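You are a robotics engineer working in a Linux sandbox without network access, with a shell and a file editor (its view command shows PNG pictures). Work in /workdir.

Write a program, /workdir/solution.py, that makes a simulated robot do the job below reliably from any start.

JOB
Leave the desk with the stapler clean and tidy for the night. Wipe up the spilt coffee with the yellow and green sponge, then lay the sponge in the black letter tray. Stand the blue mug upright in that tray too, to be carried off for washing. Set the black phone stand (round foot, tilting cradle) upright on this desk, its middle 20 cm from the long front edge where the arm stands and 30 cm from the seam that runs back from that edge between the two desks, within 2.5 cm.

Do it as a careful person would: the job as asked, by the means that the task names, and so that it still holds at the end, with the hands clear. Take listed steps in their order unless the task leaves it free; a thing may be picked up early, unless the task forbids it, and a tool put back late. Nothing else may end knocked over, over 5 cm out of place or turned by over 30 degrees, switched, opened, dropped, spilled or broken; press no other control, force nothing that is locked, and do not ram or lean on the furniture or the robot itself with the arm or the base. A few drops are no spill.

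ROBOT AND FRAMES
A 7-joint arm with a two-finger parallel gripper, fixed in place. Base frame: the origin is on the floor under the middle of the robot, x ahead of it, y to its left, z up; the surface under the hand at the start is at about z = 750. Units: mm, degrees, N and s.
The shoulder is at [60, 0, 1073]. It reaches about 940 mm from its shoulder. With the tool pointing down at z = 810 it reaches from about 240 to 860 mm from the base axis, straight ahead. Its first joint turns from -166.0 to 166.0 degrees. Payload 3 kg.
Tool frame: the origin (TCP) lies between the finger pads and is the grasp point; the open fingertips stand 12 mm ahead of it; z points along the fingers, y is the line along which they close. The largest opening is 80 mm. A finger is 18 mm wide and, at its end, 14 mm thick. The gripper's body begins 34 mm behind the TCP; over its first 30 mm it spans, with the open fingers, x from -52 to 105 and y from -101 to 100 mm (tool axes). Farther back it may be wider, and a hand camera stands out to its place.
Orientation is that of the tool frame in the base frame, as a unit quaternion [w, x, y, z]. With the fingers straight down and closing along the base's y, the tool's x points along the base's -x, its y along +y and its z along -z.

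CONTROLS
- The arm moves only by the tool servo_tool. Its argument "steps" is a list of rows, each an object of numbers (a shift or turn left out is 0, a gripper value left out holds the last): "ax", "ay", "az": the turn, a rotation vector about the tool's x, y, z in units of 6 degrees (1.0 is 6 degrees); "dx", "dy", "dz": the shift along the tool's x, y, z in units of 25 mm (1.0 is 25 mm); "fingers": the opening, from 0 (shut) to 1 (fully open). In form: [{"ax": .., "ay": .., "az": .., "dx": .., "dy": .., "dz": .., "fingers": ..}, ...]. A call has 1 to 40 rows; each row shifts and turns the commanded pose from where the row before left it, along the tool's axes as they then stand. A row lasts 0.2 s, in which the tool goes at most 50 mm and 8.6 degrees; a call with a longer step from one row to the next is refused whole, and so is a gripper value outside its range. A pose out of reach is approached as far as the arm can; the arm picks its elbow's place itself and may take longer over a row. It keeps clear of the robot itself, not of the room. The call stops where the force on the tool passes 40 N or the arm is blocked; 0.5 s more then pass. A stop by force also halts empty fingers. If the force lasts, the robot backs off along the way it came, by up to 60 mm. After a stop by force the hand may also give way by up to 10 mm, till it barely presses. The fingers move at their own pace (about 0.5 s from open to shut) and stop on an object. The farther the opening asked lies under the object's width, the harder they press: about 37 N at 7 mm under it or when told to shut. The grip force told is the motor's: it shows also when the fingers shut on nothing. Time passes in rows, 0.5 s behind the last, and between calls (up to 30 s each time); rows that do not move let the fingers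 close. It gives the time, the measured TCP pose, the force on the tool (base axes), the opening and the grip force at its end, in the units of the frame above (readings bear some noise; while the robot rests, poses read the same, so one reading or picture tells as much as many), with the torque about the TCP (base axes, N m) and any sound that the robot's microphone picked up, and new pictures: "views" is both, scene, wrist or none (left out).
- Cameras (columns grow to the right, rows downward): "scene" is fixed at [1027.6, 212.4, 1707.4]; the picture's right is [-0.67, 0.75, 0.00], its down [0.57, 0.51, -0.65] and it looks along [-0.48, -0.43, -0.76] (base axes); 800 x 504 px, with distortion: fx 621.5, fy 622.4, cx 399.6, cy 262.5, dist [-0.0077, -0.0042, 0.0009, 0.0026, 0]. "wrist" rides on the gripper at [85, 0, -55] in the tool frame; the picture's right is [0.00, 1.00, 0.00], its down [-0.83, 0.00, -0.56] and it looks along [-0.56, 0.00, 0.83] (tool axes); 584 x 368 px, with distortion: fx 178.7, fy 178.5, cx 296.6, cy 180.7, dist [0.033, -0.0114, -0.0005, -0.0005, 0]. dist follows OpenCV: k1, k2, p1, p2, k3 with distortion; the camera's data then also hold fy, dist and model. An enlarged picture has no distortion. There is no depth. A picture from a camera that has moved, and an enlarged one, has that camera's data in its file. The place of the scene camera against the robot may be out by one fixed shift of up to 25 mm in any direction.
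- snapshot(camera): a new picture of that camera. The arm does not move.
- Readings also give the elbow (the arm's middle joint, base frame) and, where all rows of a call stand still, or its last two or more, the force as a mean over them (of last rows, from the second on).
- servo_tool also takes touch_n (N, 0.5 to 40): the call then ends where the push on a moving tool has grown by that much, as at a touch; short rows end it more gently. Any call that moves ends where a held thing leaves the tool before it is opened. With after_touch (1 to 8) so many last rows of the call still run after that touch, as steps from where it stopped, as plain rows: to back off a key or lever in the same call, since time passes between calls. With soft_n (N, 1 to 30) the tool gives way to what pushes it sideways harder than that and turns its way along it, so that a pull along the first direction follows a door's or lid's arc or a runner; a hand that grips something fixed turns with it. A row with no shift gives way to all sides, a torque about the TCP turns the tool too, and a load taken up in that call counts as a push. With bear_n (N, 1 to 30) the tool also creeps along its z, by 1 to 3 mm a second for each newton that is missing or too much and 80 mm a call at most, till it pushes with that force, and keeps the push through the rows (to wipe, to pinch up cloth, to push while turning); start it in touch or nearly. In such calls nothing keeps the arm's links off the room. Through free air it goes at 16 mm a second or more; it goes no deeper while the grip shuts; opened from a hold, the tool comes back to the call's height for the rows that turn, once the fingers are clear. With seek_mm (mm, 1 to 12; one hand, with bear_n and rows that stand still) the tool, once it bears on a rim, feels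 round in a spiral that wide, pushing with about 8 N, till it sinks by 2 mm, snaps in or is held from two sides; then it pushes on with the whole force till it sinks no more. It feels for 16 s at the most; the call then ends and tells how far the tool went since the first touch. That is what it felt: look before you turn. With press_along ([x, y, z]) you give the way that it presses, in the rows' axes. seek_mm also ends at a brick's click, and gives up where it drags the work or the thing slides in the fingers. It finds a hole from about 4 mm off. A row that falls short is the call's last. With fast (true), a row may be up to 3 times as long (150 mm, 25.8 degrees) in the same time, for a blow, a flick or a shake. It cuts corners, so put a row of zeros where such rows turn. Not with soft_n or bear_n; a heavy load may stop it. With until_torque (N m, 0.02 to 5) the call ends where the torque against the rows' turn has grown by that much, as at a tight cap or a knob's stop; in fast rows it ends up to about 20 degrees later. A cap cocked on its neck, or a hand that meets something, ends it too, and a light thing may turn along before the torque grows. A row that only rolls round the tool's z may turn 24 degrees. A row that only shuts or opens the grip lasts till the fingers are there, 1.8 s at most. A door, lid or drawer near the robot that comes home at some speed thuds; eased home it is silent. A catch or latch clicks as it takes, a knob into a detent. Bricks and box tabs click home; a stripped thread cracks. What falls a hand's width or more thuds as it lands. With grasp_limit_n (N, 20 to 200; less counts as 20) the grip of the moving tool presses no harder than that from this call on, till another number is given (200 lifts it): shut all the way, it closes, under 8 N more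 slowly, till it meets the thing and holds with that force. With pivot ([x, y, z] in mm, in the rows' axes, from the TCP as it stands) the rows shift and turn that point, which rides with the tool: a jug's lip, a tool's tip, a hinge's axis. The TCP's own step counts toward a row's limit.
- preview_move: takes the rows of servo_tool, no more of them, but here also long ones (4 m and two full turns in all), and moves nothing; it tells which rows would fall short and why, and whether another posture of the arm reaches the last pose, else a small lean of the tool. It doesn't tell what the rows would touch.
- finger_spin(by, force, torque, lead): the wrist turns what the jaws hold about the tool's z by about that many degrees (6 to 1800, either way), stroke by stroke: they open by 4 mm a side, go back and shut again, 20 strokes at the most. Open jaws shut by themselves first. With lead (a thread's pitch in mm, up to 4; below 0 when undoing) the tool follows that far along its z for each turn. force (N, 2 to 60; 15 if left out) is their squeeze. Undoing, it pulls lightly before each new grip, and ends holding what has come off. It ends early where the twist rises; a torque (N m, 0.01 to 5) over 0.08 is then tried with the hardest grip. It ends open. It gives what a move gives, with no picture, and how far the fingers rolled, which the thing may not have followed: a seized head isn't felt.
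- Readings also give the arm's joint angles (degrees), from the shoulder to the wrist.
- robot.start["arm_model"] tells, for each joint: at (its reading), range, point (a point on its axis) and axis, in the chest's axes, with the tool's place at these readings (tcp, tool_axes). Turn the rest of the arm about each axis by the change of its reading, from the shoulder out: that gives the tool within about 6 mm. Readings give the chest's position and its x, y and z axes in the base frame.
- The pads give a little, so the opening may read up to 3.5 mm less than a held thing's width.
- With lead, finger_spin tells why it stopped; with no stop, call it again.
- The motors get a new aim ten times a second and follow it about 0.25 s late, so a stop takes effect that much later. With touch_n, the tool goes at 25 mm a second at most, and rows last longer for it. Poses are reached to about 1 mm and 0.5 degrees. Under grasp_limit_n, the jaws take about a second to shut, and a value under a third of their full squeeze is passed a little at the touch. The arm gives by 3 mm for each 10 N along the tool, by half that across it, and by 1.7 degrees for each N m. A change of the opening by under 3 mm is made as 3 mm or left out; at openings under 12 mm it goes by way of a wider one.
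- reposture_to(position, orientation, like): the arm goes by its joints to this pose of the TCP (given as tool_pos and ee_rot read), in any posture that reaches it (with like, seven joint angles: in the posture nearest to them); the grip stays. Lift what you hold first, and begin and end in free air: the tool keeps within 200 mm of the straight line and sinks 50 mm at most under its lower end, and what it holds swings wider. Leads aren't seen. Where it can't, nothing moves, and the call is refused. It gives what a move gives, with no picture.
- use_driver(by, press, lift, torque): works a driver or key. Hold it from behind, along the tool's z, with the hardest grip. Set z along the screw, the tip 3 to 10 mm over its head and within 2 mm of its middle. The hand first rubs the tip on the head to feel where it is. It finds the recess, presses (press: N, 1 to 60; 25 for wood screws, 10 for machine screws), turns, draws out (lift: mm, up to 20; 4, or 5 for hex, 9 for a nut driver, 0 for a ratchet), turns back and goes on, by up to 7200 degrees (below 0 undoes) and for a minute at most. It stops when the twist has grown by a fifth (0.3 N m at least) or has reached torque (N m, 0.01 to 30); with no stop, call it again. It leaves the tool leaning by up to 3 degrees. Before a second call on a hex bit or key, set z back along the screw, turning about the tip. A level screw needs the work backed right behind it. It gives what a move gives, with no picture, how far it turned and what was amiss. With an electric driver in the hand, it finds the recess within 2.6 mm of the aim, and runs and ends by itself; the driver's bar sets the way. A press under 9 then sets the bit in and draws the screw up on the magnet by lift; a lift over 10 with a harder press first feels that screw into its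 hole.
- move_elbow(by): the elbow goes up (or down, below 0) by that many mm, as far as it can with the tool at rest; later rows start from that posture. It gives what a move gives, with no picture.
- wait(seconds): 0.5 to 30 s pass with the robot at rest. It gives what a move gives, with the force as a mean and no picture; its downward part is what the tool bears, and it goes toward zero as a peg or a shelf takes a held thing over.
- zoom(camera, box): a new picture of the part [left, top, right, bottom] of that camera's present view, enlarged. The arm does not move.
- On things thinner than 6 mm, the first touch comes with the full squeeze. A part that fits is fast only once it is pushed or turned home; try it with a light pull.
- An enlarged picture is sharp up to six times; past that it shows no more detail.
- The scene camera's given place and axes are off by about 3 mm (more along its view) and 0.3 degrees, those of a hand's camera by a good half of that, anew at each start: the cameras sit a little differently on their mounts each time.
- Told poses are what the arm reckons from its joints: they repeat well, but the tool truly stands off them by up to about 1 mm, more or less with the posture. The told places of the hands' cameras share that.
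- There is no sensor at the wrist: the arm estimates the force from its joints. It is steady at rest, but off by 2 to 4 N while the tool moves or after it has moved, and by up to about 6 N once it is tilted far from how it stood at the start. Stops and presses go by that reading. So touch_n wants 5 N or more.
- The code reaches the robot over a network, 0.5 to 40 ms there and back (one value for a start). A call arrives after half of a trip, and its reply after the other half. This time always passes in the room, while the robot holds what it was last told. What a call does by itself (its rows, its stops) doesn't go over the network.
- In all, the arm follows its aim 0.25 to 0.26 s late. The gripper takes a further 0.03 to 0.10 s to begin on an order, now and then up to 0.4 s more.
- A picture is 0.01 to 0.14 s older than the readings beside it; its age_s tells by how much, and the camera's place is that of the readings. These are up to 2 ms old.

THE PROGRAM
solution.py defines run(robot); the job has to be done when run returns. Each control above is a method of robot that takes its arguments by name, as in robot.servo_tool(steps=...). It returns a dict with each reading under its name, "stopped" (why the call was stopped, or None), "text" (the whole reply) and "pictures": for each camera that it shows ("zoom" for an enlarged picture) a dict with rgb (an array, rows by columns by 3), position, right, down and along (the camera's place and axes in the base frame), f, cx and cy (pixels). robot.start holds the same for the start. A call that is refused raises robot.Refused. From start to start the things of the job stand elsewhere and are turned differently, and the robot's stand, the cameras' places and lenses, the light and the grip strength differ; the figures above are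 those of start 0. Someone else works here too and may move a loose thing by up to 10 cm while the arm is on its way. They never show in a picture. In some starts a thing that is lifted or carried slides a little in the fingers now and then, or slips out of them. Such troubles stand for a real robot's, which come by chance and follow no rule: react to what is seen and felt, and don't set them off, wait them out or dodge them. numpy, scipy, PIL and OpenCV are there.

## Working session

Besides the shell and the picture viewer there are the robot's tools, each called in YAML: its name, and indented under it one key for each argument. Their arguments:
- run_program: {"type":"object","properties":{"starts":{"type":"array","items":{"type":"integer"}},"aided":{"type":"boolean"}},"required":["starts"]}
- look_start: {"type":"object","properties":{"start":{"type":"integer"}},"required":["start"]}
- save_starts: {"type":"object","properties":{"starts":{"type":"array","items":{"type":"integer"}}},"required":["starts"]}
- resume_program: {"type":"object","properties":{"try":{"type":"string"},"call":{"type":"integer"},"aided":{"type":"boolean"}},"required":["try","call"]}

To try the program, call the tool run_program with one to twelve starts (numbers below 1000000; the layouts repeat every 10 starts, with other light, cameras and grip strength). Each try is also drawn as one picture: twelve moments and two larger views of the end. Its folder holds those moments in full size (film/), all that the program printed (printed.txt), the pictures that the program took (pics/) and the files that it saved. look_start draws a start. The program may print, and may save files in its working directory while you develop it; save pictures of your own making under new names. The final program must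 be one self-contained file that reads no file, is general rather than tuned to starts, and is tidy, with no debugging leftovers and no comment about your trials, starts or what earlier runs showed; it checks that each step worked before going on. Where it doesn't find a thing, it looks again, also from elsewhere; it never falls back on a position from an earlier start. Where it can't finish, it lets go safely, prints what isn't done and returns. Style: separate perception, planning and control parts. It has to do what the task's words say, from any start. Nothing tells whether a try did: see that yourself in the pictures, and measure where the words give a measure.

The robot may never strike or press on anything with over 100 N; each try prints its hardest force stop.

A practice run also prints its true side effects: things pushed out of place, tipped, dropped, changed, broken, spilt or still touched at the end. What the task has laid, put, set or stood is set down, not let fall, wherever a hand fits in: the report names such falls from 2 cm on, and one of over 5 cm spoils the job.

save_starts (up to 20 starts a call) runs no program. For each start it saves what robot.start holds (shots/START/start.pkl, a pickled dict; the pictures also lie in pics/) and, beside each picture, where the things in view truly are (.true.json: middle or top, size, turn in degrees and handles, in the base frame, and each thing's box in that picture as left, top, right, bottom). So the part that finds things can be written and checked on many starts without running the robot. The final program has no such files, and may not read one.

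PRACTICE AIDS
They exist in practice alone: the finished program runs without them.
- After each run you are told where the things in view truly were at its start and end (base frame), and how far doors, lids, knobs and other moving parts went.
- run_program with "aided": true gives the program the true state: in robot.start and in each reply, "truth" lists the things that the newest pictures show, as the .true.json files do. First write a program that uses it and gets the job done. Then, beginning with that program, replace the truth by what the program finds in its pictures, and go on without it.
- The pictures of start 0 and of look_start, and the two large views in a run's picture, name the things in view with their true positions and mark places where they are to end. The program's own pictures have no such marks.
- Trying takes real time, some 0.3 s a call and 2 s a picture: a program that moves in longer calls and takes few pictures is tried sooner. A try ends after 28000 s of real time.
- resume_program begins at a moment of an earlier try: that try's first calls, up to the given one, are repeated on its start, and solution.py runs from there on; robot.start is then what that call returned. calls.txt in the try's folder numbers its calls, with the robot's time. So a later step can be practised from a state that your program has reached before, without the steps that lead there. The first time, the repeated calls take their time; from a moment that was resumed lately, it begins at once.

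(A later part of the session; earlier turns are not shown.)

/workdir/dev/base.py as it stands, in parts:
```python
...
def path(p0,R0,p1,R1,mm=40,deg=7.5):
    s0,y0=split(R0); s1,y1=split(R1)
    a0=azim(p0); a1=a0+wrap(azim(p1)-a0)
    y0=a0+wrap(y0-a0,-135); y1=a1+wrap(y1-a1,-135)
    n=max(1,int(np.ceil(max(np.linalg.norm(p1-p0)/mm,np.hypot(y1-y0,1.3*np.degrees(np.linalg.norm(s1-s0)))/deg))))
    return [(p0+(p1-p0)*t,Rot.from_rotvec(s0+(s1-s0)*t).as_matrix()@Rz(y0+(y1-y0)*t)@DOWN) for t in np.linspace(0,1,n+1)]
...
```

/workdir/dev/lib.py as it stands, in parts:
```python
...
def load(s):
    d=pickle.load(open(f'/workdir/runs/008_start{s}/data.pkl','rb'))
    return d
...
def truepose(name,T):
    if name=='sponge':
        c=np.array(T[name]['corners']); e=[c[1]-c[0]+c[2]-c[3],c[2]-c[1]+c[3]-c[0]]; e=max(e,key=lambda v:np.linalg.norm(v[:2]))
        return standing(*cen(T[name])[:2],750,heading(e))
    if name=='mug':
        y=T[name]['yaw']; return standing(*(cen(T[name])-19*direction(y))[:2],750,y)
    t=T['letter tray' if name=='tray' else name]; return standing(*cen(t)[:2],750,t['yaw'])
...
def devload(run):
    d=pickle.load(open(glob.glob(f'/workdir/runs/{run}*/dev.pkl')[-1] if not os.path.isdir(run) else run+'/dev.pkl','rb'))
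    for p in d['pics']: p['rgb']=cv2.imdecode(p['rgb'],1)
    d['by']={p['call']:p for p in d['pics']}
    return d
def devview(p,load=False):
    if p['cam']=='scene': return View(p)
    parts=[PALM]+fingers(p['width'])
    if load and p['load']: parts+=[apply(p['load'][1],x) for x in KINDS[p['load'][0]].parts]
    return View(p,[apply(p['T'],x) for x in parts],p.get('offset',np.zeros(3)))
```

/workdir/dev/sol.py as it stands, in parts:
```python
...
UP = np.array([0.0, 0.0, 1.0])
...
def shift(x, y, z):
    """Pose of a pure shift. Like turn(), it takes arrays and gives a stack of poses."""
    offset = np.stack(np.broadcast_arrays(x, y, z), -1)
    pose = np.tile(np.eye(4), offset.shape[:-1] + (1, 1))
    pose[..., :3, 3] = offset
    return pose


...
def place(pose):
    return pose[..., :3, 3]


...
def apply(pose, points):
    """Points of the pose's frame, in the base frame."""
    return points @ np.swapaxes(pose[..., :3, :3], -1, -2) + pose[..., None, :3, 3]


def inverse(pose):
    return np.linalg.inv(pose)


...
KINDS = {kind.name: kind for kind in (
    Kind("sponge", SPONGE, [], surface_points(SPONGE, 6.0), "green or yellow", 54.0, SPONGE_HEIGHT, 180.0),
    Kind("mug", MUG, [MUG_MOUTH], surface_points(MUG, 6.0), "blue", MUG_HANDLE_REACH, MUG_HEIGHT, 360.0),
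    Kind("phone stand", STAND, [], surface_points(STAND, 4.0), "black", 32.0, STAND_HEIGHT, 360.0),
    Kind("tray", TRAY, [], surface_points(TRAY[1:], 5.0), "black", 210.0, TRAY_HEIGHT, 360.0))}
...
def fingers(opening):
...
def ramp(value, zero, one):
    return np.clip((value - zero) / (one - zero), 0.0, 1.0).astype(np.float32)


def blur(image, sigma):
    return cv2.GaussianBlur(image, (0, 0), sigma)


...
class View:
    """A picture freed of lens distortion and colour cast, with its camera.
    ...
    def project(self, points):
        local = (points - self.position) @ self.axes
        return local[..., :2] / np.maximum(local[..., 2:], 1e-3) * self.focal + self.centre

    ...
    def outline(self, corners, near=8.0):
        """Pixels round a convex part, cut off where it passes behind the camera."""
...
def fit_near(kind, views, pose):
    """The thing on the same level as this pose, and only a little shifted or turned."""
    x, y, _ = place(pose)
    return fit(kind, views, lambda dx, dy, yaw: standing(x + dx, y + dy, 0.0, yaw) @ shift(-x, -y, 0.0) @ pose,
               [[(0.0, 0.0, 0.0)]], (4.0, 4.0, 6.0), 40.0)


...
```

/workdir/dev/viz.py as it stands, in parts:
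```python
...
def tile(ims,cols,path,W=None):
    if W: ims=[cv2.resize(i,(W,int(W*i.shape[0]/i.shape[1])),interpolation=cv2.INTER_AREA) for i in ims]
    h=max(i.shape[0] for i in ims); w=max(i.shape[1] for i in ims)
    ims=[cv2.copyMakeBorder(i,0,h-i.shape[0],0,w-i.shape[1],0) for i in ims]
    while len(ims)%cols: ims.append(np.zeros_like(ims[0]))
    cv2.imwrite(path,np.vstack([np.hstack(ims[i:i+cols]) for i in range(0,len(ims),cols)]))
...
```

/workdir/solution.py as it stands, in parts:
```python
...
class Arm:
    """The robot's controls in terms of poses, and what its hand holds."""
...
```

View /workdir/dev/t.png

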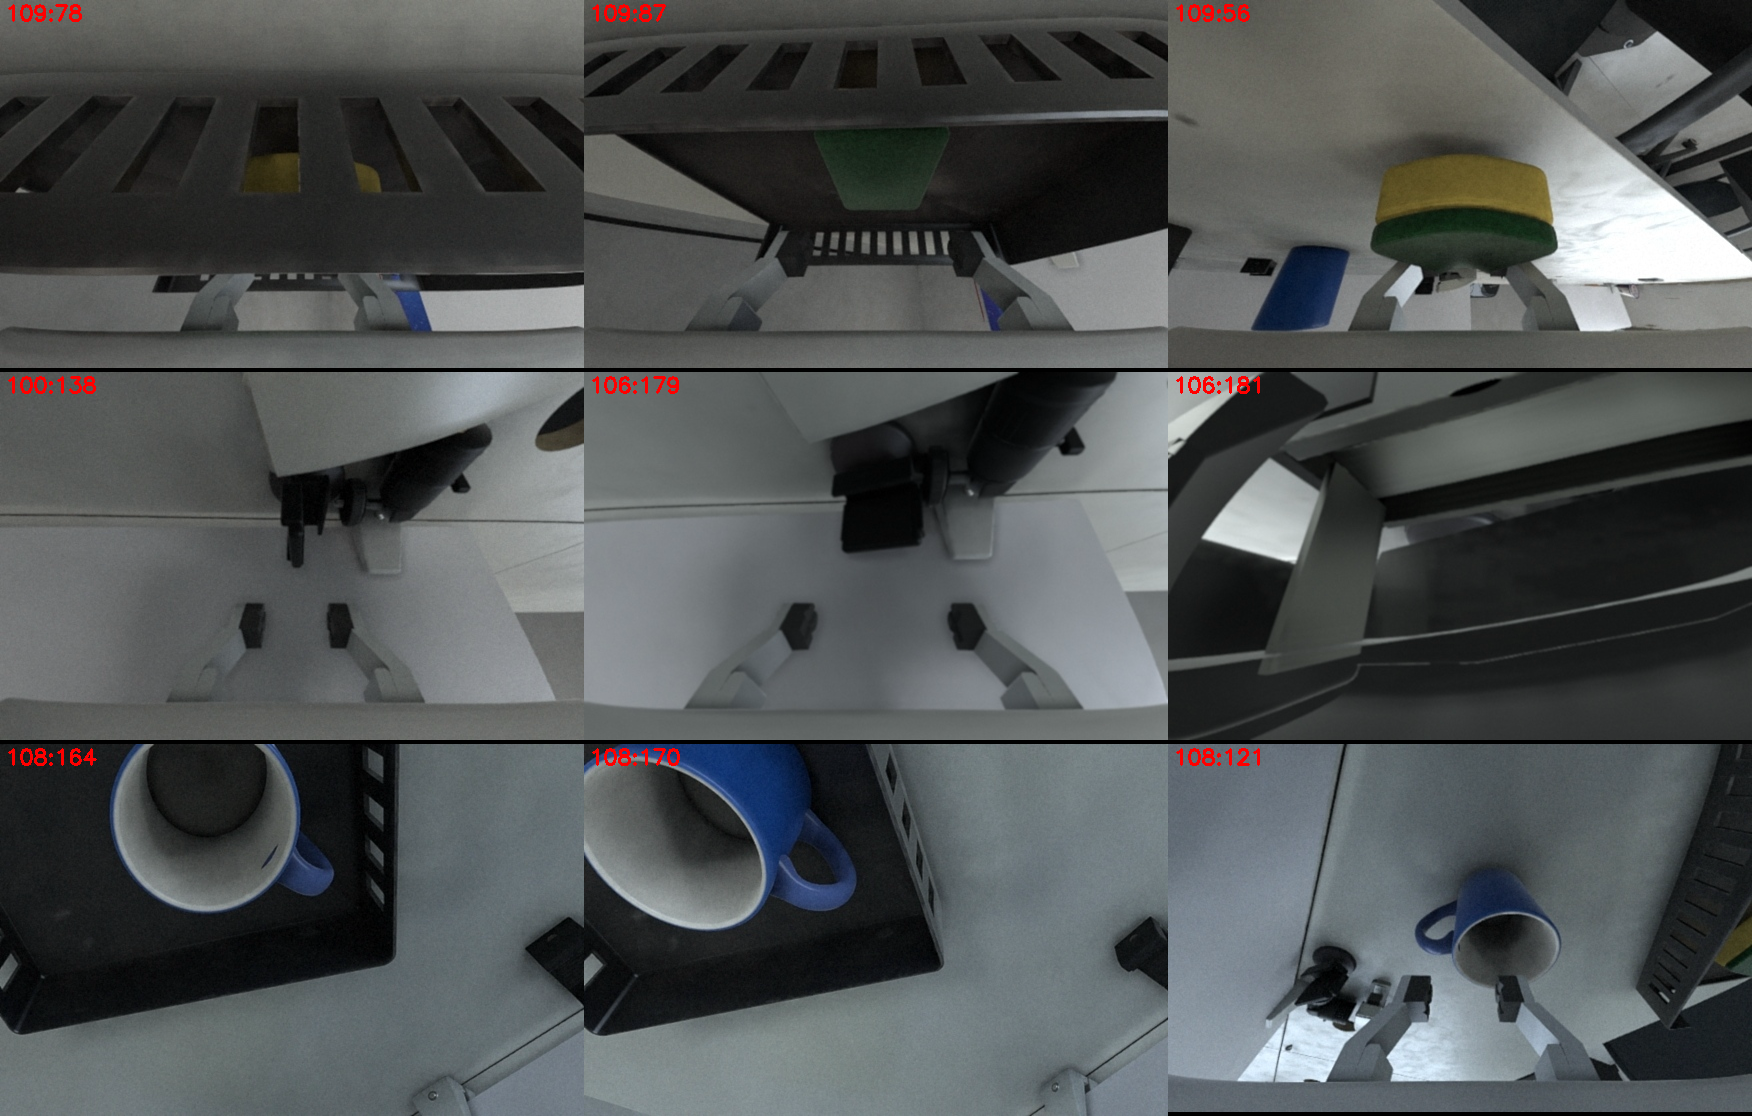

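```bash
cd /workdir/dev && cat > c1.py <<'E'
from lib import *
res={}
for run in ['013_start102']+['014_start%d'%s for s in (100,101,103,104,105,106,107,108,109)]:
    d=devload(run); rows=[];rhs=[];tags=[]
    for p in d['pics']:
        if p['cam']!='zoom' or p['load'] or not p['truth'] or p['call']>70: continue
        T={t['name']:t for t in p['truth']}
        q=dict(p,offset=np.zeros(3)); v=devview(q)
        for name in ('sponge','mug','phone stand'):
            if name not in T: continue
            k=KINDS[name]; tp=truepose(name,T)
            s=fit_near(k,[v],tp)
            if s.match<0.8 or s.seen<0.97: continue
            ray=place(tp)+k.height*(0.8 if name=='sponge' else .5)*UP-v.position
            rows.append(np.outer(ray[:2]/ray[2],v.axes[2])-v.axes[:2]); rhs.append((place(s.pose)-place(tp))[:2]); tags.append(name[0])
    A=np.vstack(rows); b=np.concatenate(rhs); x=np.linalg.lstsq(A,b,rcond=None)[0]
    r=(A@x-b)
    print(run,'truth-based',x,'rms %.1f'%r.std(),'sd',np.sqrt(np.diag(np.linalg.inv(A.T@A))),''.join(tags),'used',d['pics'][-1]['offset'])
    res[run]=x
pickle.dump(res,open('offs.pkl','wb'))
E
python c1.py; python - <<'E'
import sys; sys.path.insert(0,'/workdir/dev')
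from lib import *
ims=[]
for run in ['014_start%d'%s for s in (100,101,103,105,108,109)]:
    d=devload(run); p=[p for p in d['pics'] if p['cam']=='wrist' and p['call']>7][1]
    v=View(p); im=np.clip(v.colour[:,:,::-1]*(170/v.white),0,255).astype(np.uint8)
    c=(170,190); S=3
    im=cv2.resize(im[190:350,170:420],None,None,S,S,cv2.INTER_CUBIC)
    for part in fingers(p['width']):
        px=(v.outline(apply(p['T'],part))-c+.5)*S-.5
        cv2.polylines(im,[cv2.convexHull(px.astype(np.int32))],True,(0,0,255),1)
    ims.append(im)
viz.tile(ims,2,'/workdir/dev/t.png',W=750)
E
```

```text
013_start102 truth-based [2.58 1.91 2.75] rms 0.8 sd [0.22 0.19 0.42] ssssmmpmpppppmpmpmpmps used [ 1.5  3.  -1.1]
014_start100 truth-based [ 0.03 -0.12 -0.71] rms 0.9 sd [0.29 0.29 0.93] ssssmmmpppps used [0.24 0.8  1.46]
014_start101 truth-based [0.19 0.19 4.31] rms 0.6 sd [0.24 0.2  0.47] ssssmmpmpmpmpmpmps used [-0.63  0.49  7.92]
014_start103 truth-based [-2.45  1.76  3.7 ] rms 1.0 sd [0.23 0.2  0.51] sssssmmpmpmpmpmpmps used [-1.82  1.89  9.24]
014_start104 truth-based [-2.45  0.62 -3.57] rms 0.9 sd [0.27 0.29 1.29] ssssmmpppppppps used [-1.12  1.63 -1.07]
014_start105 truth-based [4.26 2.02 3.2 ] rms 0.8 sd [0.22 0.18 0.5 ] ssssmmpmpmppppmpmpmpmp used [ 2.68  4.54 -5.24]
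014_start106 truth-based [-2.54  2.5   4.84] rms 0.9 sd [0.22 0.19 0.5 ] ssssmmpmpppppmpmpmpmp used [-1.46  3.95  1.21]
014_start107 truth-based [ 2.3   0.13 -0.88] rms 1.1 sd [0.22 0.2  0.47] smsssmmpmpmpmpmpmpsm used [ 2.28 -0.22  1.92]
014_start108 truth-based [0.63 2.85 2.94] rms 0.6 sd [0.36 0.32 0.78] ssssmmmmps used [ 0.67  3.97 -3.32]
014_start109 truth-based [ 0.87  0.92 -0.31] rms 0.7 sd [0.29 0.33 1.16] ssssmmmpppps used [0.4  0.17 1.03]
```

View /workdir/dev/t.png

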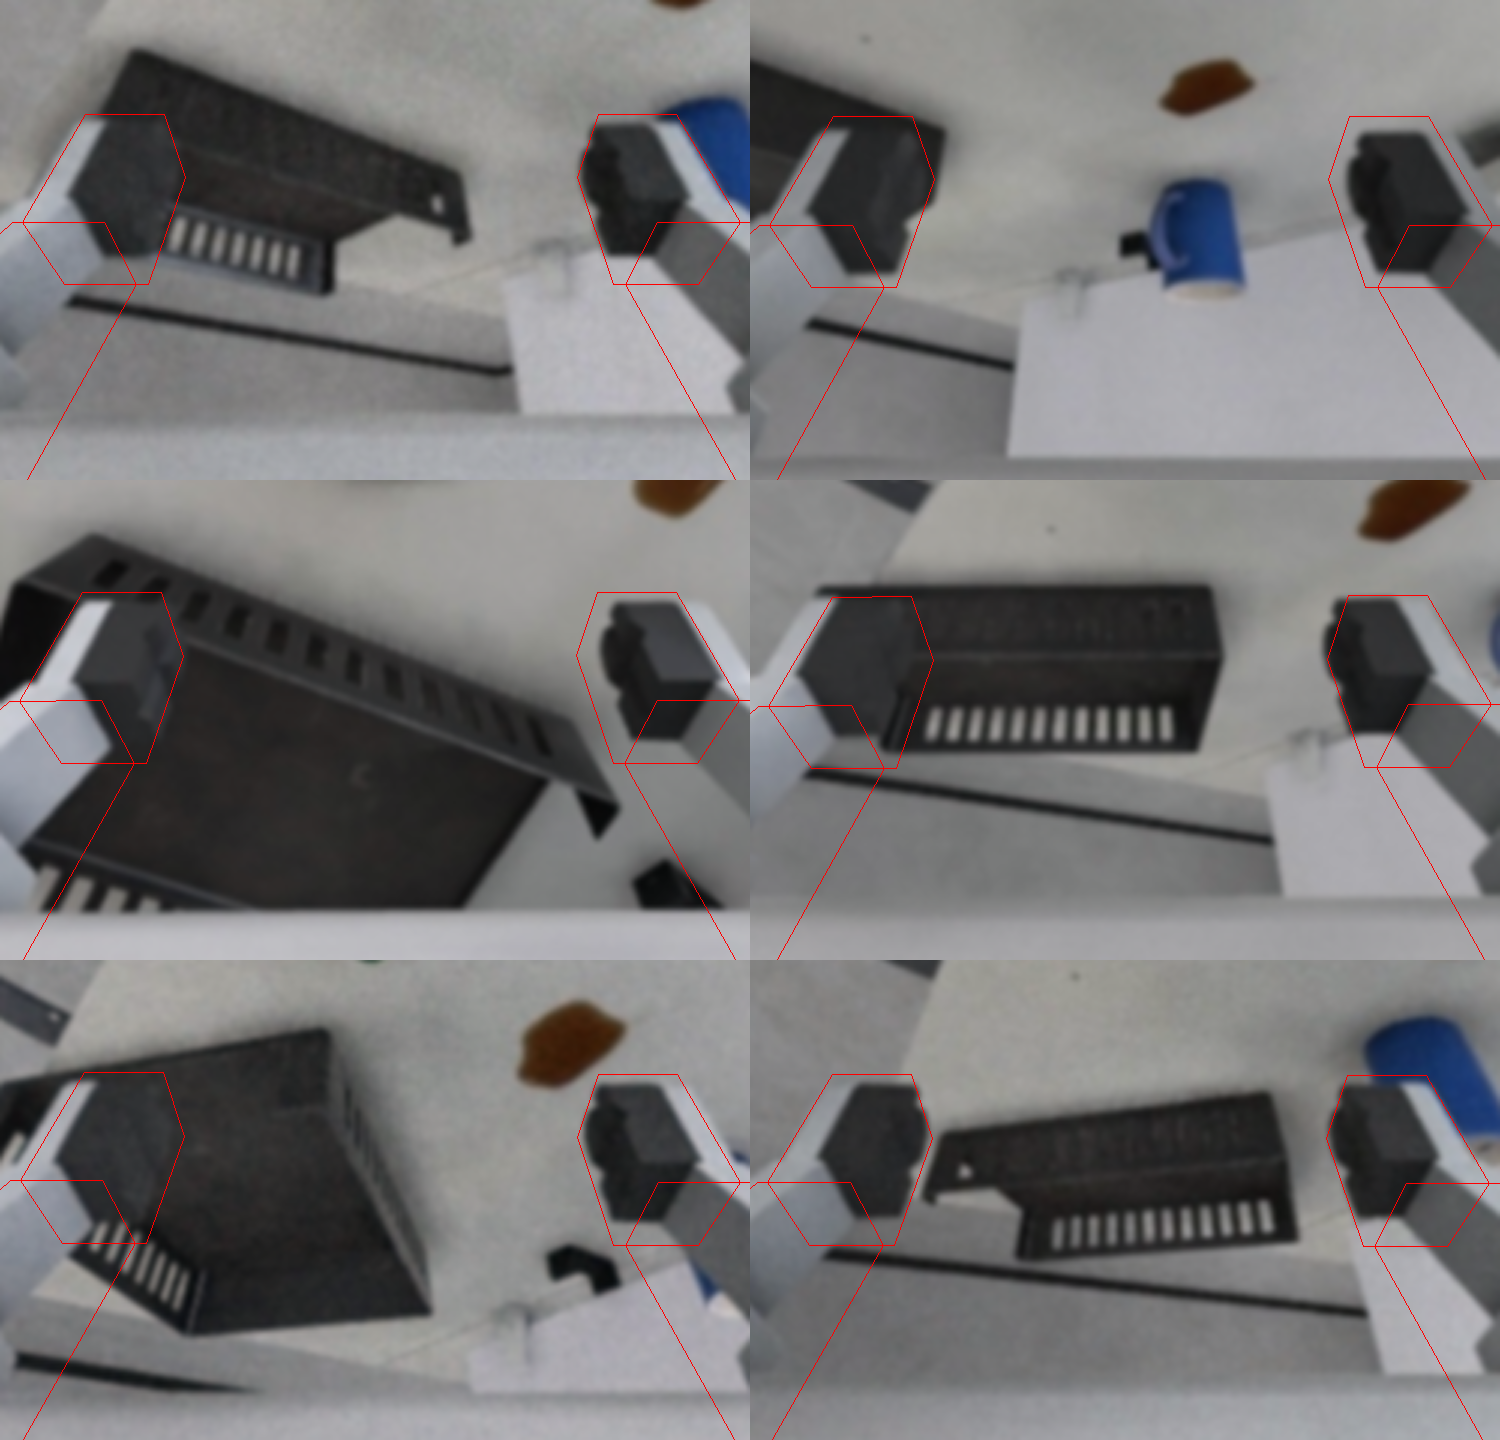

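```bash
cd /workdir/dev && cat > c2.py <<'E'
from lib import *
offs=pickle.load(open('offs.pkl','rb'))
out=[];ims=[]
for run,o in offs.items():
    d=devload(run); ps=[p for p in d['pics'] if p['cam']=='wrist'][:4]
    vs=[View(p) for p in ps]
    v=vs[0]; T=ps[0]['T']
    cam=apply(inverse(T),v.position[None])[0]
    lev=np.maximum.reduce([(blur(w.grey,.7)-w.black)/(w.white-w.black) for w in vs])
    ev=ramp(lev,0.55,0.35)
    cs=[]
    for side in (-1,1):
        c=v.project(apply(T,np.array([[0,side*(ps[0]['width']/2+4),2.]])))[0]
        yy,xx=np.indices(ev.shape)
        for it in range(4):
            w=ev*(np.hypot(xx-c[0],yy-c[1])<26)
            c=np.array([(w*xx).sum(),(w*yy).sum()])/w.sum()
        cs.append(np.r_[(c-v.centre)/v.focal,w.sum()])
    cs=np.array(cs); out.append(np.r_[cs[0],cs[1],o,ps[0]['width']])
    half=44.0; depth=2*half/(cs[1,0]-cs[0,0]); P=np.r_[cs[:,:2].mean(0),1]*depth
    print(run,cam,np.degrees(np.arccos((T[:3,:3].T@v.axes)[2,2])).round(1),v.focal,'area',cs[:,2],'dy %.3f'%(cs[0,1]-cs[1,1]),'P+o',P+o,'o',o)
    ims.append(cv2.cvtColor(np.clip(lev[200:320,180:410]*200,0,255).astype(np.uint8),cv2.COLOR_GRAY2BGR))
viz.tile(ims,3,'t.png',W=584)
E
python c2.py
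```

```text
013_start102 [ 86.28  -0.15 -54.92] 34.1 [178.7 178.5] area [1217.99 1170.14] dy 0.001 P+o [ 1.26 38.92 94.96] o [2.58 1.91 2.75]
014_start100 [ 86.05  -0.15 -54.91] 34.2 [178.7 178.5] area [1137.57 1097.  ] dy -0.005 P+o [-0.41 37.61 92.95] o [ 0.03 -0.12 -0.71]
014_start101 [ 86.36   0.06 -54.77] 34.2 [178.7 178.5] area [1264.14 1353.32] dy -0.002 P+o [ 1.17 37.96 92.71] o [0.19 0.19 4.31]
014_start103 [ 86.39   0.35 -54.65] 34.4 [178.7 178.5] area [1209.33 1287.94] dy 0.001 P+o [-0.12 38.39 93.77] o [-2.45  1.76  3.7 ]
014_start104 [ 85.81   0.04 -54.68] 34.1 [178.7 178.5] area [1095.01 1062.79] dy -0.006 P+o [-2.17 37.64 91.47] o [-2.45  0.62 -3.57]
014_start105 [ 86.07   0.22 -54.83] 34.1 [178.7 178.5] area [1230.32 1193.79] dy -0.001 P+o [ 1.88 38.29 94.48] o [4.26 2.02 3.2 ]
014_start106 [ 86.35  -0.07 -54.72] 34.4 [178.7 178.5] area [1129.65 1263.05] dy -0.002 P+o [-1.62 38.5  93.79] o [-2.54  2.5   4.84]
014_start107 [ 86.41  -0.   -54.7 ] 34.2 [178.7 178.5] area [1041.74 1068.82] dy -0.006 P+o [-0.16 37.86 94.79] o [ 2.3   0.13 -0.88]
014_start108 [ 85.87   0.   -54.61] 34.2 [178.7 178.5] area [1240.72 1191.05] dy -0.003 P+o [-0.09 39.95 93.53] o [0.63 2.85 2.94]
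014_start109 [ 86.2   -0.04 -55.06] 34.2 [178.7 178.5] area [1141.78 1042.99] dy -0.004 P+o [ 0.27 38.97 93.66] o [ 0.87  0.92 -0.31]
```

```bash
cd /workdir/dev && sed -n '60,66p' ../runs/014_start104/calls.txt | cut -c1-150; cat src/1*.py src/2*.py src/3*.py src/4*.py > ../solution.py && cat >> ../solution.py <<'E'

def run(robot):
    np.set_printoptions(precision=1,suppress=True)
    arm=Arm(robot); s=robot.start
    print(s['joint angles'],s['tool_pos'],s['clock'])
    p,o=s['tool_pos'],s['ee_rot']
    for i in range(4):
        q=np.array(s['joint angles']); d=np.clip(q[4],-25,25); like=q.copy(); like[4]-=d; like[6]+=d
        try: s=robot.reposture_to(position=list(p),orientation=list(o),like=[float(x) for x in like])
        except robot.Refused as e: print('refused',e); break
        print(like,'->',s['joint angles'],s['tool_pos'],s['clock'],s['stopped'],s['elbow'])
    print(s['text'][:700])
    for by in (-30,60,60):
        s=robot.move_elbow(by=by); print('elbow',by,s['joint angles'],s['tool_pos'],s['clock'],s['stopped'],s['elbow'])
E
```

```text
60 71.4 s zoom
61 74.2 s preview_move
62 75.0 s servo_tool
63 78.6 s servo_tool
64 78.6 s snapshot
65 81.4 s servo_tool
66 81.4 s snapshot
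```

resume_program:
  try: "014_start104"
  call: 63

```text
start 104: the program ran to its end; ended at 87 s after 7 calls; force stops 0; side effects: sponge was laid on the spill, not wiped over it; picture: runs/015_start104/film.png
truly, at the start (base frame, mm): sponge middle [353.0, -289.0, 766.0]; letter tray top [504.0, -770.0, 754.0], turned 85.0 degrees; mug middle [553.0, -523.0, 797.0], turned 36.0 degrees; phone stand middle [764.0, -214.0, 760.0], turned -155.0 degrees; front right desk top [490.0, -450.0, 750.0], turned -90.0 degrees
truly, at the end (base frame, mm): sponge middle [353.0, -289.0, 766.0]; letter tray top [504.0, -770.0, 754.0], turned 85.0 degrees; mug middle [553.0, -523.0, 797.0], turned 36.0 degrees; phone stand middle [764.0, -214.0, 760.0], turned -155.0 degrees; front right desk top [490.0, -450.0, 750.0], turned -90.0 degrees; stapler arm middle [686.0, -176.0, 792.0], turned to 0.0 degrees (shut 0.0, open 7.0); staple magazine middle [686.0, -173.0, 771.0], turned to -0.0 degrees (shut 0.0, open 6.0); stapler middle [686.0, -174.0, 763.0], turned -81.0 degrees; camera ball head middle [743.0, -139.0, 767.0], turned -90.0 degrees; front right office chair backrest middle [25.0, -453.0, 623.0], turned to -0.0 degrees (shut 0.0, open 2.0); phone stand cradle middle [768.0, -217.0, 787.0], turned to 0.0 degrees (shut 0.0, open 50.0); ball head thumb screw middle [746.0, -111.0, 768.0], turned to 0.0 degrees (shut 0.0, open 180.0); ball head camera plate middle [767.0, -158.0, 767.0], turned to -0.0 degrees (shut 0.0, open 120.0)
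truly, parts that move: stapler arm turns from 0 (shut) to 7 (open) degrees: 0 at the start, 0 to 0 on the way, 0 at the end; staple magazine turns from 0 (shut) to 6 (open) degrees: -0 at the start, -0 to -0 on the way, -0 at the end; phone stand cradle turns from 0 (shut) to 50 (open) degrees: 0 at the start, 0 to 0 on the way, 0 at the end; ball head camera plate turns from 0 (shut) to 120 (open) degrees: -0 at the start, -0 to -0 on the way, -0 at the end; ball head thumb screw turns from 0 (shut) to 180 (open) degrees: 0 at the start, 0 to 0 on the way, 0 at the end; clamp jaw slides from 0 (shut) to 32 (open) mm: -0 at the start, -0 to -0 on the way, -0 at the end; front right office chair backrest turns from 0 (shut) to 2 (open) degrees: -0 at the start, -0 to -0 on the way, -0 at the end; front right office chair seat turns from 0 (shut) to 12 (open) degrees: -0 at the start, -0 to -0 on the way, -0 at the end
[-61.2, 9.5, 20.3, 151.8, 85.0, 13.2, -126.7] [353.3, -289.3, 827.4] 78.6
[ -61.2    9.5   20.3  151.8   60.    13.2 -101.7] -> [-61.1, 9.5, 20.2, 151.8, 84.7, 13.2, -126.3] [353.8, -288.9, 827.4] 79.4 None [147.0, -99.1, 1371.9]
[ -61.1    9.5   20.2  151.8   59.7   13.2 -101.3] -> [-61.1, 9.5, 20.2, 151.8, 84.7, 13.2, -126.3] [353.8, -288.9, 827.4] 80.2 None [147.0, -99.1, 1371.9]
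[ -61.1    9.5   20.2  151.8   59.7   13.2 -101.3] -> [-61.1, 9.5, 20.2, 151.8, 84.7, 13.2, -126.3] [353.8, -288.9, 827.4] 80.9 None [147.0, -99.1, 1371.9]
[ -61.1    9.5   20.2  151.8   59.7   13.2 -101.3] -> [-61.1, 9.5, 20.2, 151.8, 84.7, 13.2, -126.3] [353.8, -288.9, 827.4] 81.6 None [147.0, -99.1, 1371.9]
clock: 81.6
tool_pos: [353.8, -288.9, 827.4]
ee_rot: [0.211, -0.018, 0.977, 0.002]
wrist_force: [-1.2, 0.3, -0.1]
ft_torque: [0.06, -0.37, 0.06]
width: 80.1
finger_force: 0.2
joint angles: [-61.1, 9.5, 20.2, 151.8, 84.7, 13.2, -126.3]
elbow: [147.0, -99.1, 1371.9]
chest position: [-0.1, -0.0, 1073.0]
chest axes: [[1.0, 0.0, 0.0], [0.0, 1.0, 0.0], [0.0, 0.0, 1.0]]
elbow -30 [29.2, 25.2, -69.4, 151.9, 96.1, 37.6, -126.0] [353.4, -289.0, 827.4] 84.3 None [237.9, 11.0, 1346.0]
elbow 60 [-14.7, 9.9, -26.1, 151.7, 88.7, 20.1, -127.1] [353.2, -289.5, 827.7] 86.1 None [174.0, -67.0, 1372.1]
elbow 60 [-14.7, 9.9, -26.1, 151.7, 88.7, 20.2, -127.1] [353.2, -289.4, 827.5] 86.9 None [174.0, -67.0, 1372.1]
```

```bash
cd /workdir/dev && cat > k1.py <<'E'
from lib import *
d=devload('014_start104'); M=d['start']['arm_model']
at=np.array(M['at']); P=np.array(M['point']); A=np.array(M['axis']); A/=np.linalg.norm(A,axis=1)[:,None]; R=np.array(M['range'])
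home=shift(*M['tcp']); home[:3,:3]=np.array(M['tool_axes']).T
chest=shift(0,0,1073.)
def fk(q):
    T=chest.copy(); J=[]
    pts=[];ax=[]
    for i in range(7):
        pts.append(T[:3,:3]@P[i]+T[:3,3]); ax.append(T[:3,:3]@A[i])
        r=np.eye(4); r[:3,:3]=Rotation.from_rotvec(A[i]*np.radians(q[i]-at[i])).as_matrix(); r[:3,3]=P[i]-r[:3,:3]@P[i]; T=T@r
    T=T@home; pts=np.array(pts); ax=np.array(ax)
    J=np.vstack([np.cross(ax,T[:3,3]-pts).T/300.,ax.T])
    return T,J,pts[3]
def err(T,G): return np.r_[(G[:3,3]-T[:3,3])/300.,Rotation.from_matrix(G[:3,:3]@T[:3,:3].T).as_rotvec()]
def ik(q,G,n=6,W=np.ones(7)):
    q=np.array(q,float)
    for _ in range(n):
        T,J,_=fk(q); q=q+np.degrees(W*(J.T@np.linalg.solve((J*W)@J.T+1e-6*np.eye(6),err(T,G))))
    return q
if __name__=='__main__':
    q=np.array([-61.2,9.5,20.3,151.8,85.0,13.2,-126.7]); G,J,e=fk(q); print(place(G),e)
    for sgn in (1,-1):
        x=q.copy(); prev=None
        for i in range(90):
            n=np.linalg.svd(fk(x)[1])[2][-1]
            n*=np.sign(n@prev) if prev is not None else sgn*np.sign(n[0]); prev=n
            x=ik(x+4*n,G,2)
            if i%5==4: print(sgn,x.round(0),fk(x)[2].round(0))
E
python k1.py
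```

```text
[ 353.83 -289.09  827.28] [ 146.97  -98.78 1371.88]
1 [ -47.    9.    6.  152.   86.   15. -127.] [ 155.  -89. 1372.]
1 [ -33.    9.   -8.  152.   88.   17. -127.] [ 163.  -80. 1372.]
1 [ -19.   10.  -22.  152.   89.   19. -127.] [ 172.  -71. 1372.]
1 [  -5.   11.  -36.  152.   90.   22. -127.] [ 182.  -59. 1370.]
1 [   9.   14.  -49.  152.   92.   26. -127.] [ 195.  -42. 1367.]
1 [  22.   19.  -62.  152.   94.   31. -127.] [ 217.  -16. 1359.]
1 [  32.   29.  -72.  152.   97.   41. -126.] [ 249.   25. 1338.]
1 [  38.   41.  -78.  153.  102.   52. -124.] [ 284.   74. 1299.]
1 [  42.   55.  -80.  153.  106.   65. -121.] [ 313.  118. 1243.]
1 [  45.   69.  -82.  154.  111.   77. -117.] [ 330.  153. 1175.]
1 [  47.   83.  -82.  155.  117.   89. -112.] [ 334.  176. 1099.]
1 [  50.   97.  -81.  156.  124.  100. -107.] [ 325.  185. 1022.]
1 [  52.  110.  -79.  158.  133.  110. -100.] [302. 181. 950.]
1 [ 56. 122. -75. 159. 142. 118. -92.] [270. 167. 887.]
1 [ 60. 133. -70. 160. 154. 124. -83.] [233. 147. 838.]
1 [ 67. 141. -62. 161. 165. 127. -74.] [193. 124. 802.]
1 [ 74. 148. -52. 162. 176. 129. -66.] [156. 101. 778.]
1 [ 84. 153. -41. 162. 185. 128. -58.] [122.  80. 763.]
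-1 [ -75.   11.   34.  152.   83.   11. -126.] [ 137. -110. 1371.]
-1 [ -89.   13.   48.  152.   80.    7. -125.] [ 123. -124. 1368.]
-1 [-101.   17.   60.  153.   74.    3. -121.] [ 104. -144. 1363.]
-1 [-110.   21.   67.  155.   62.   -2. -112.] [  82. -162. 1356.]
-1 [-114.   23.   69.  158.   47.   -4. -100.] [  68. -170. 1351.]
-1 [-116.   24.   68.  160.   32.   -5.  -88.] [  59. -175. 1349.]
-1 [-118.   24.   66.  161.   16.   -5.  -75.] [  52. -177. 1347.]
-1 [-118.   24.   62.  162.    1.   -5.  -63.] [  47. -180. 1345.]
-1 [-118.   24.   59.  161.  -15.   -5.  -51.] [  43. -183. 1343.]
-1 [-118.   25.   55.  160.  -30.   -5.  -39.] [  39. -187. 1340.]
-1 [-118.   26.   52.  158.  -45.   -4.  -27.] [  32. -193. 1335.]
-1 [-120.   28.   52.  156.  -60.   -2.  -15.] [  20. -201. 1327.]
-1 [-125.   33.   55.  153.  -74.    3.   -4.] [  -6. -212. 1313.]
-1 [-133.   42.   62.  152.  -84.   12.    1.] [ -50. -224. 1283.]
-1 [-140.   53.   67.  152.  -91.   23.    2.] [-101. -232. 1237.]
-1 [-146.   66.   71.  152.  -96.   36.    1.] [-145. -232. 1176.]
-1 [-151.   80.   73.  152. -100.   49.   -1.] [-177. -223. 1105.]
-1 [-155.   93.   74.  153. -105.   61.   -4.] [-192. -204. 1031.]
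```

```bash
cd /workdir/dev && cat src/1*.py src/2*.py src/3*.py src/4*.py > ../solution.py && cat >> ../solution.py <<'E'

def run(robot):
    np.set_printoptions(precision=1,suppress=True)
    arm=Arm(robot); s=robot.start
    p,o=s['tool_pos'],s['ee_rot']
    for like in ([-75,11,34,152,83,11,-126],[-101,17,60,153,74,3,-121],[-114,23,69,158,47,-4,-100],[-118,24,62,162,1,-5,-63],[-47,9,6,152,86,15,-127]):
        try: s=robot.reposture_to(position=list(p),orientation=list(o),like=[float(x) for x in like])
        except robot.Refused as e: print('refused',e); continue
        print(like,'->',s['joint angles'],s['tool_pos'],s['clock'],s['stopped'],s['elbow'])
E
```

```text
(no output)
```

resume_program:
  try: "014_start104"
  call: 63

```text
start 104: the program ran to its end; ended at 87 s after 5 calls; force stops 0; side effects: sponge was laid on the spill, not wiped over it; picture: runs/016_start104/film.png
truly, at the start (base frame, mm): sponge middle [353.0, -289.0, 766.0]; letter tray top [504.0, -770.0, 754.0], turned 85.0 degrees; mug middle [553.0, -523.0, 797.0], turned 36.0 degrees; phone stand middle [764.0, -214.0, 760.0], turned -155.0 degrees; front right desk top [490.0, -450.0, 750.0], turned -90.0 degrees
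truly, at the end (base frame, mm): sponge middle [353.0, -289.0, 766.0]; letter tray top [504.0, -770.0, 754.0], turned 85.0 degrees; mug middle [553.0, -523.0, 797.0], turned 36.0 degrees; phone stand middle [764.0, -214.0, 760.0], turned -155.0 degrees; front right desk top [490.0, -450.0, 750.0], turned -90.0 degrees; stapler arm middle [686.0, -176.0, 792.0], turned to 0.0 degrees (shut 0.0, open 7.0); staple magazine middle [686.0, -173.0, 771.0], turned to -0.0 degrees (shut 0.0, open 6.0); stapler middle [686.0, -174.0, 763.0], turned -81.0 degrees; camera ball head middle [743.0, -139.0, 767.0], turned -90.0 degrees; front right office chair backrest middle [25.0, -453.0, 623.0], turned to -0.0 degrees (shut 0.0, open 2.0); phone stand cradle middle [768.0, -217.0, 787.0], turned to 0.0 degrees (shut 0.0, open 50.0); ball head thumb screw middle [746.0, -111.0, 768.0], turned to 0.0 degrees (shut 0.0, open 180.0); ball head camera plate middle [767.0, -158.0, 767.0], turned to -0.0 degrees (shut 0.0, open 120.0)
truly, parts that move: stapler arm turns from 0 (shut) to 7 (open) degrees: 0 at the start, 0 to 0 on the way, 0 at the end; staple magazine turns from 0 (shut) to 6 (open) degrees: -0 at the start, -0 to -0 on the way, -0 at the end; front right office chair backrest turns from 0 (shut) to 2 (open) degrees: -0 at the start, -0 to -0 on the way, -0 at the end; phone stand cradle turns from 0 (shut) to 50 (open) degrees: 0 at the start, 0 to 0 on the way, 0 at the end; ball head thumb screw turns from 0 (shut) to 180 (open) degrees: 0 at the start, 0 to 0 on the way, 0 at the end; ball head camera plate turns from 0 (shut) to 120 (open) degrees: -0 at the start, -0 to -0 on the way, -0 at the end; front right office chair seat turns from 0 (shut) to 12 (open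) degrees: -0 at the start, -0 to -0 on the way, -0 at the end
[-75, 11, 34, 152, 83, 11, -126] -> [-71.4, 10.3, 30.4, 152.0, 83.3, 11.5, -125.8] [353.2, -289.2, 827.4] 79.6 None [140.0, -106.0, 1371.2]
[-101, 17, 60, 153, 74, 3, -121] -> [-99.6, 16.3, 58.1, 153.2, 74.6, 3.4, -120.9] [353.0, -289.1, 827.3] 81.2 None [107.0, -140.0, 1363.9]
[-114, 23, 69, 158, 47, -4, -100] -> [-114.9, 23.5, 68.9, 158.2, 44.8, -3.7, -98.1] [353.0, -289.6, 827.4] 82.6 None [64.9, -171.1, 1350.9]
[-118, 24, 62, 162, 1, -5, -63] -> [-118.1, 24.0, 63.5, 161.4, 4.3, -4.9, -65.7] [353.5, -289.2, 827.8] 84.3 None [48.0, -177.9, 1346.9]
[-47, 9, 6, 152, 86, 15, -127] -> [-46.2, 8.9, 5.4, 151.8, 86.2, 15.3, -127.0] [353.5, -289.0, 827.7] 87.1 None [156.0, -88.1, 1373.1]
```

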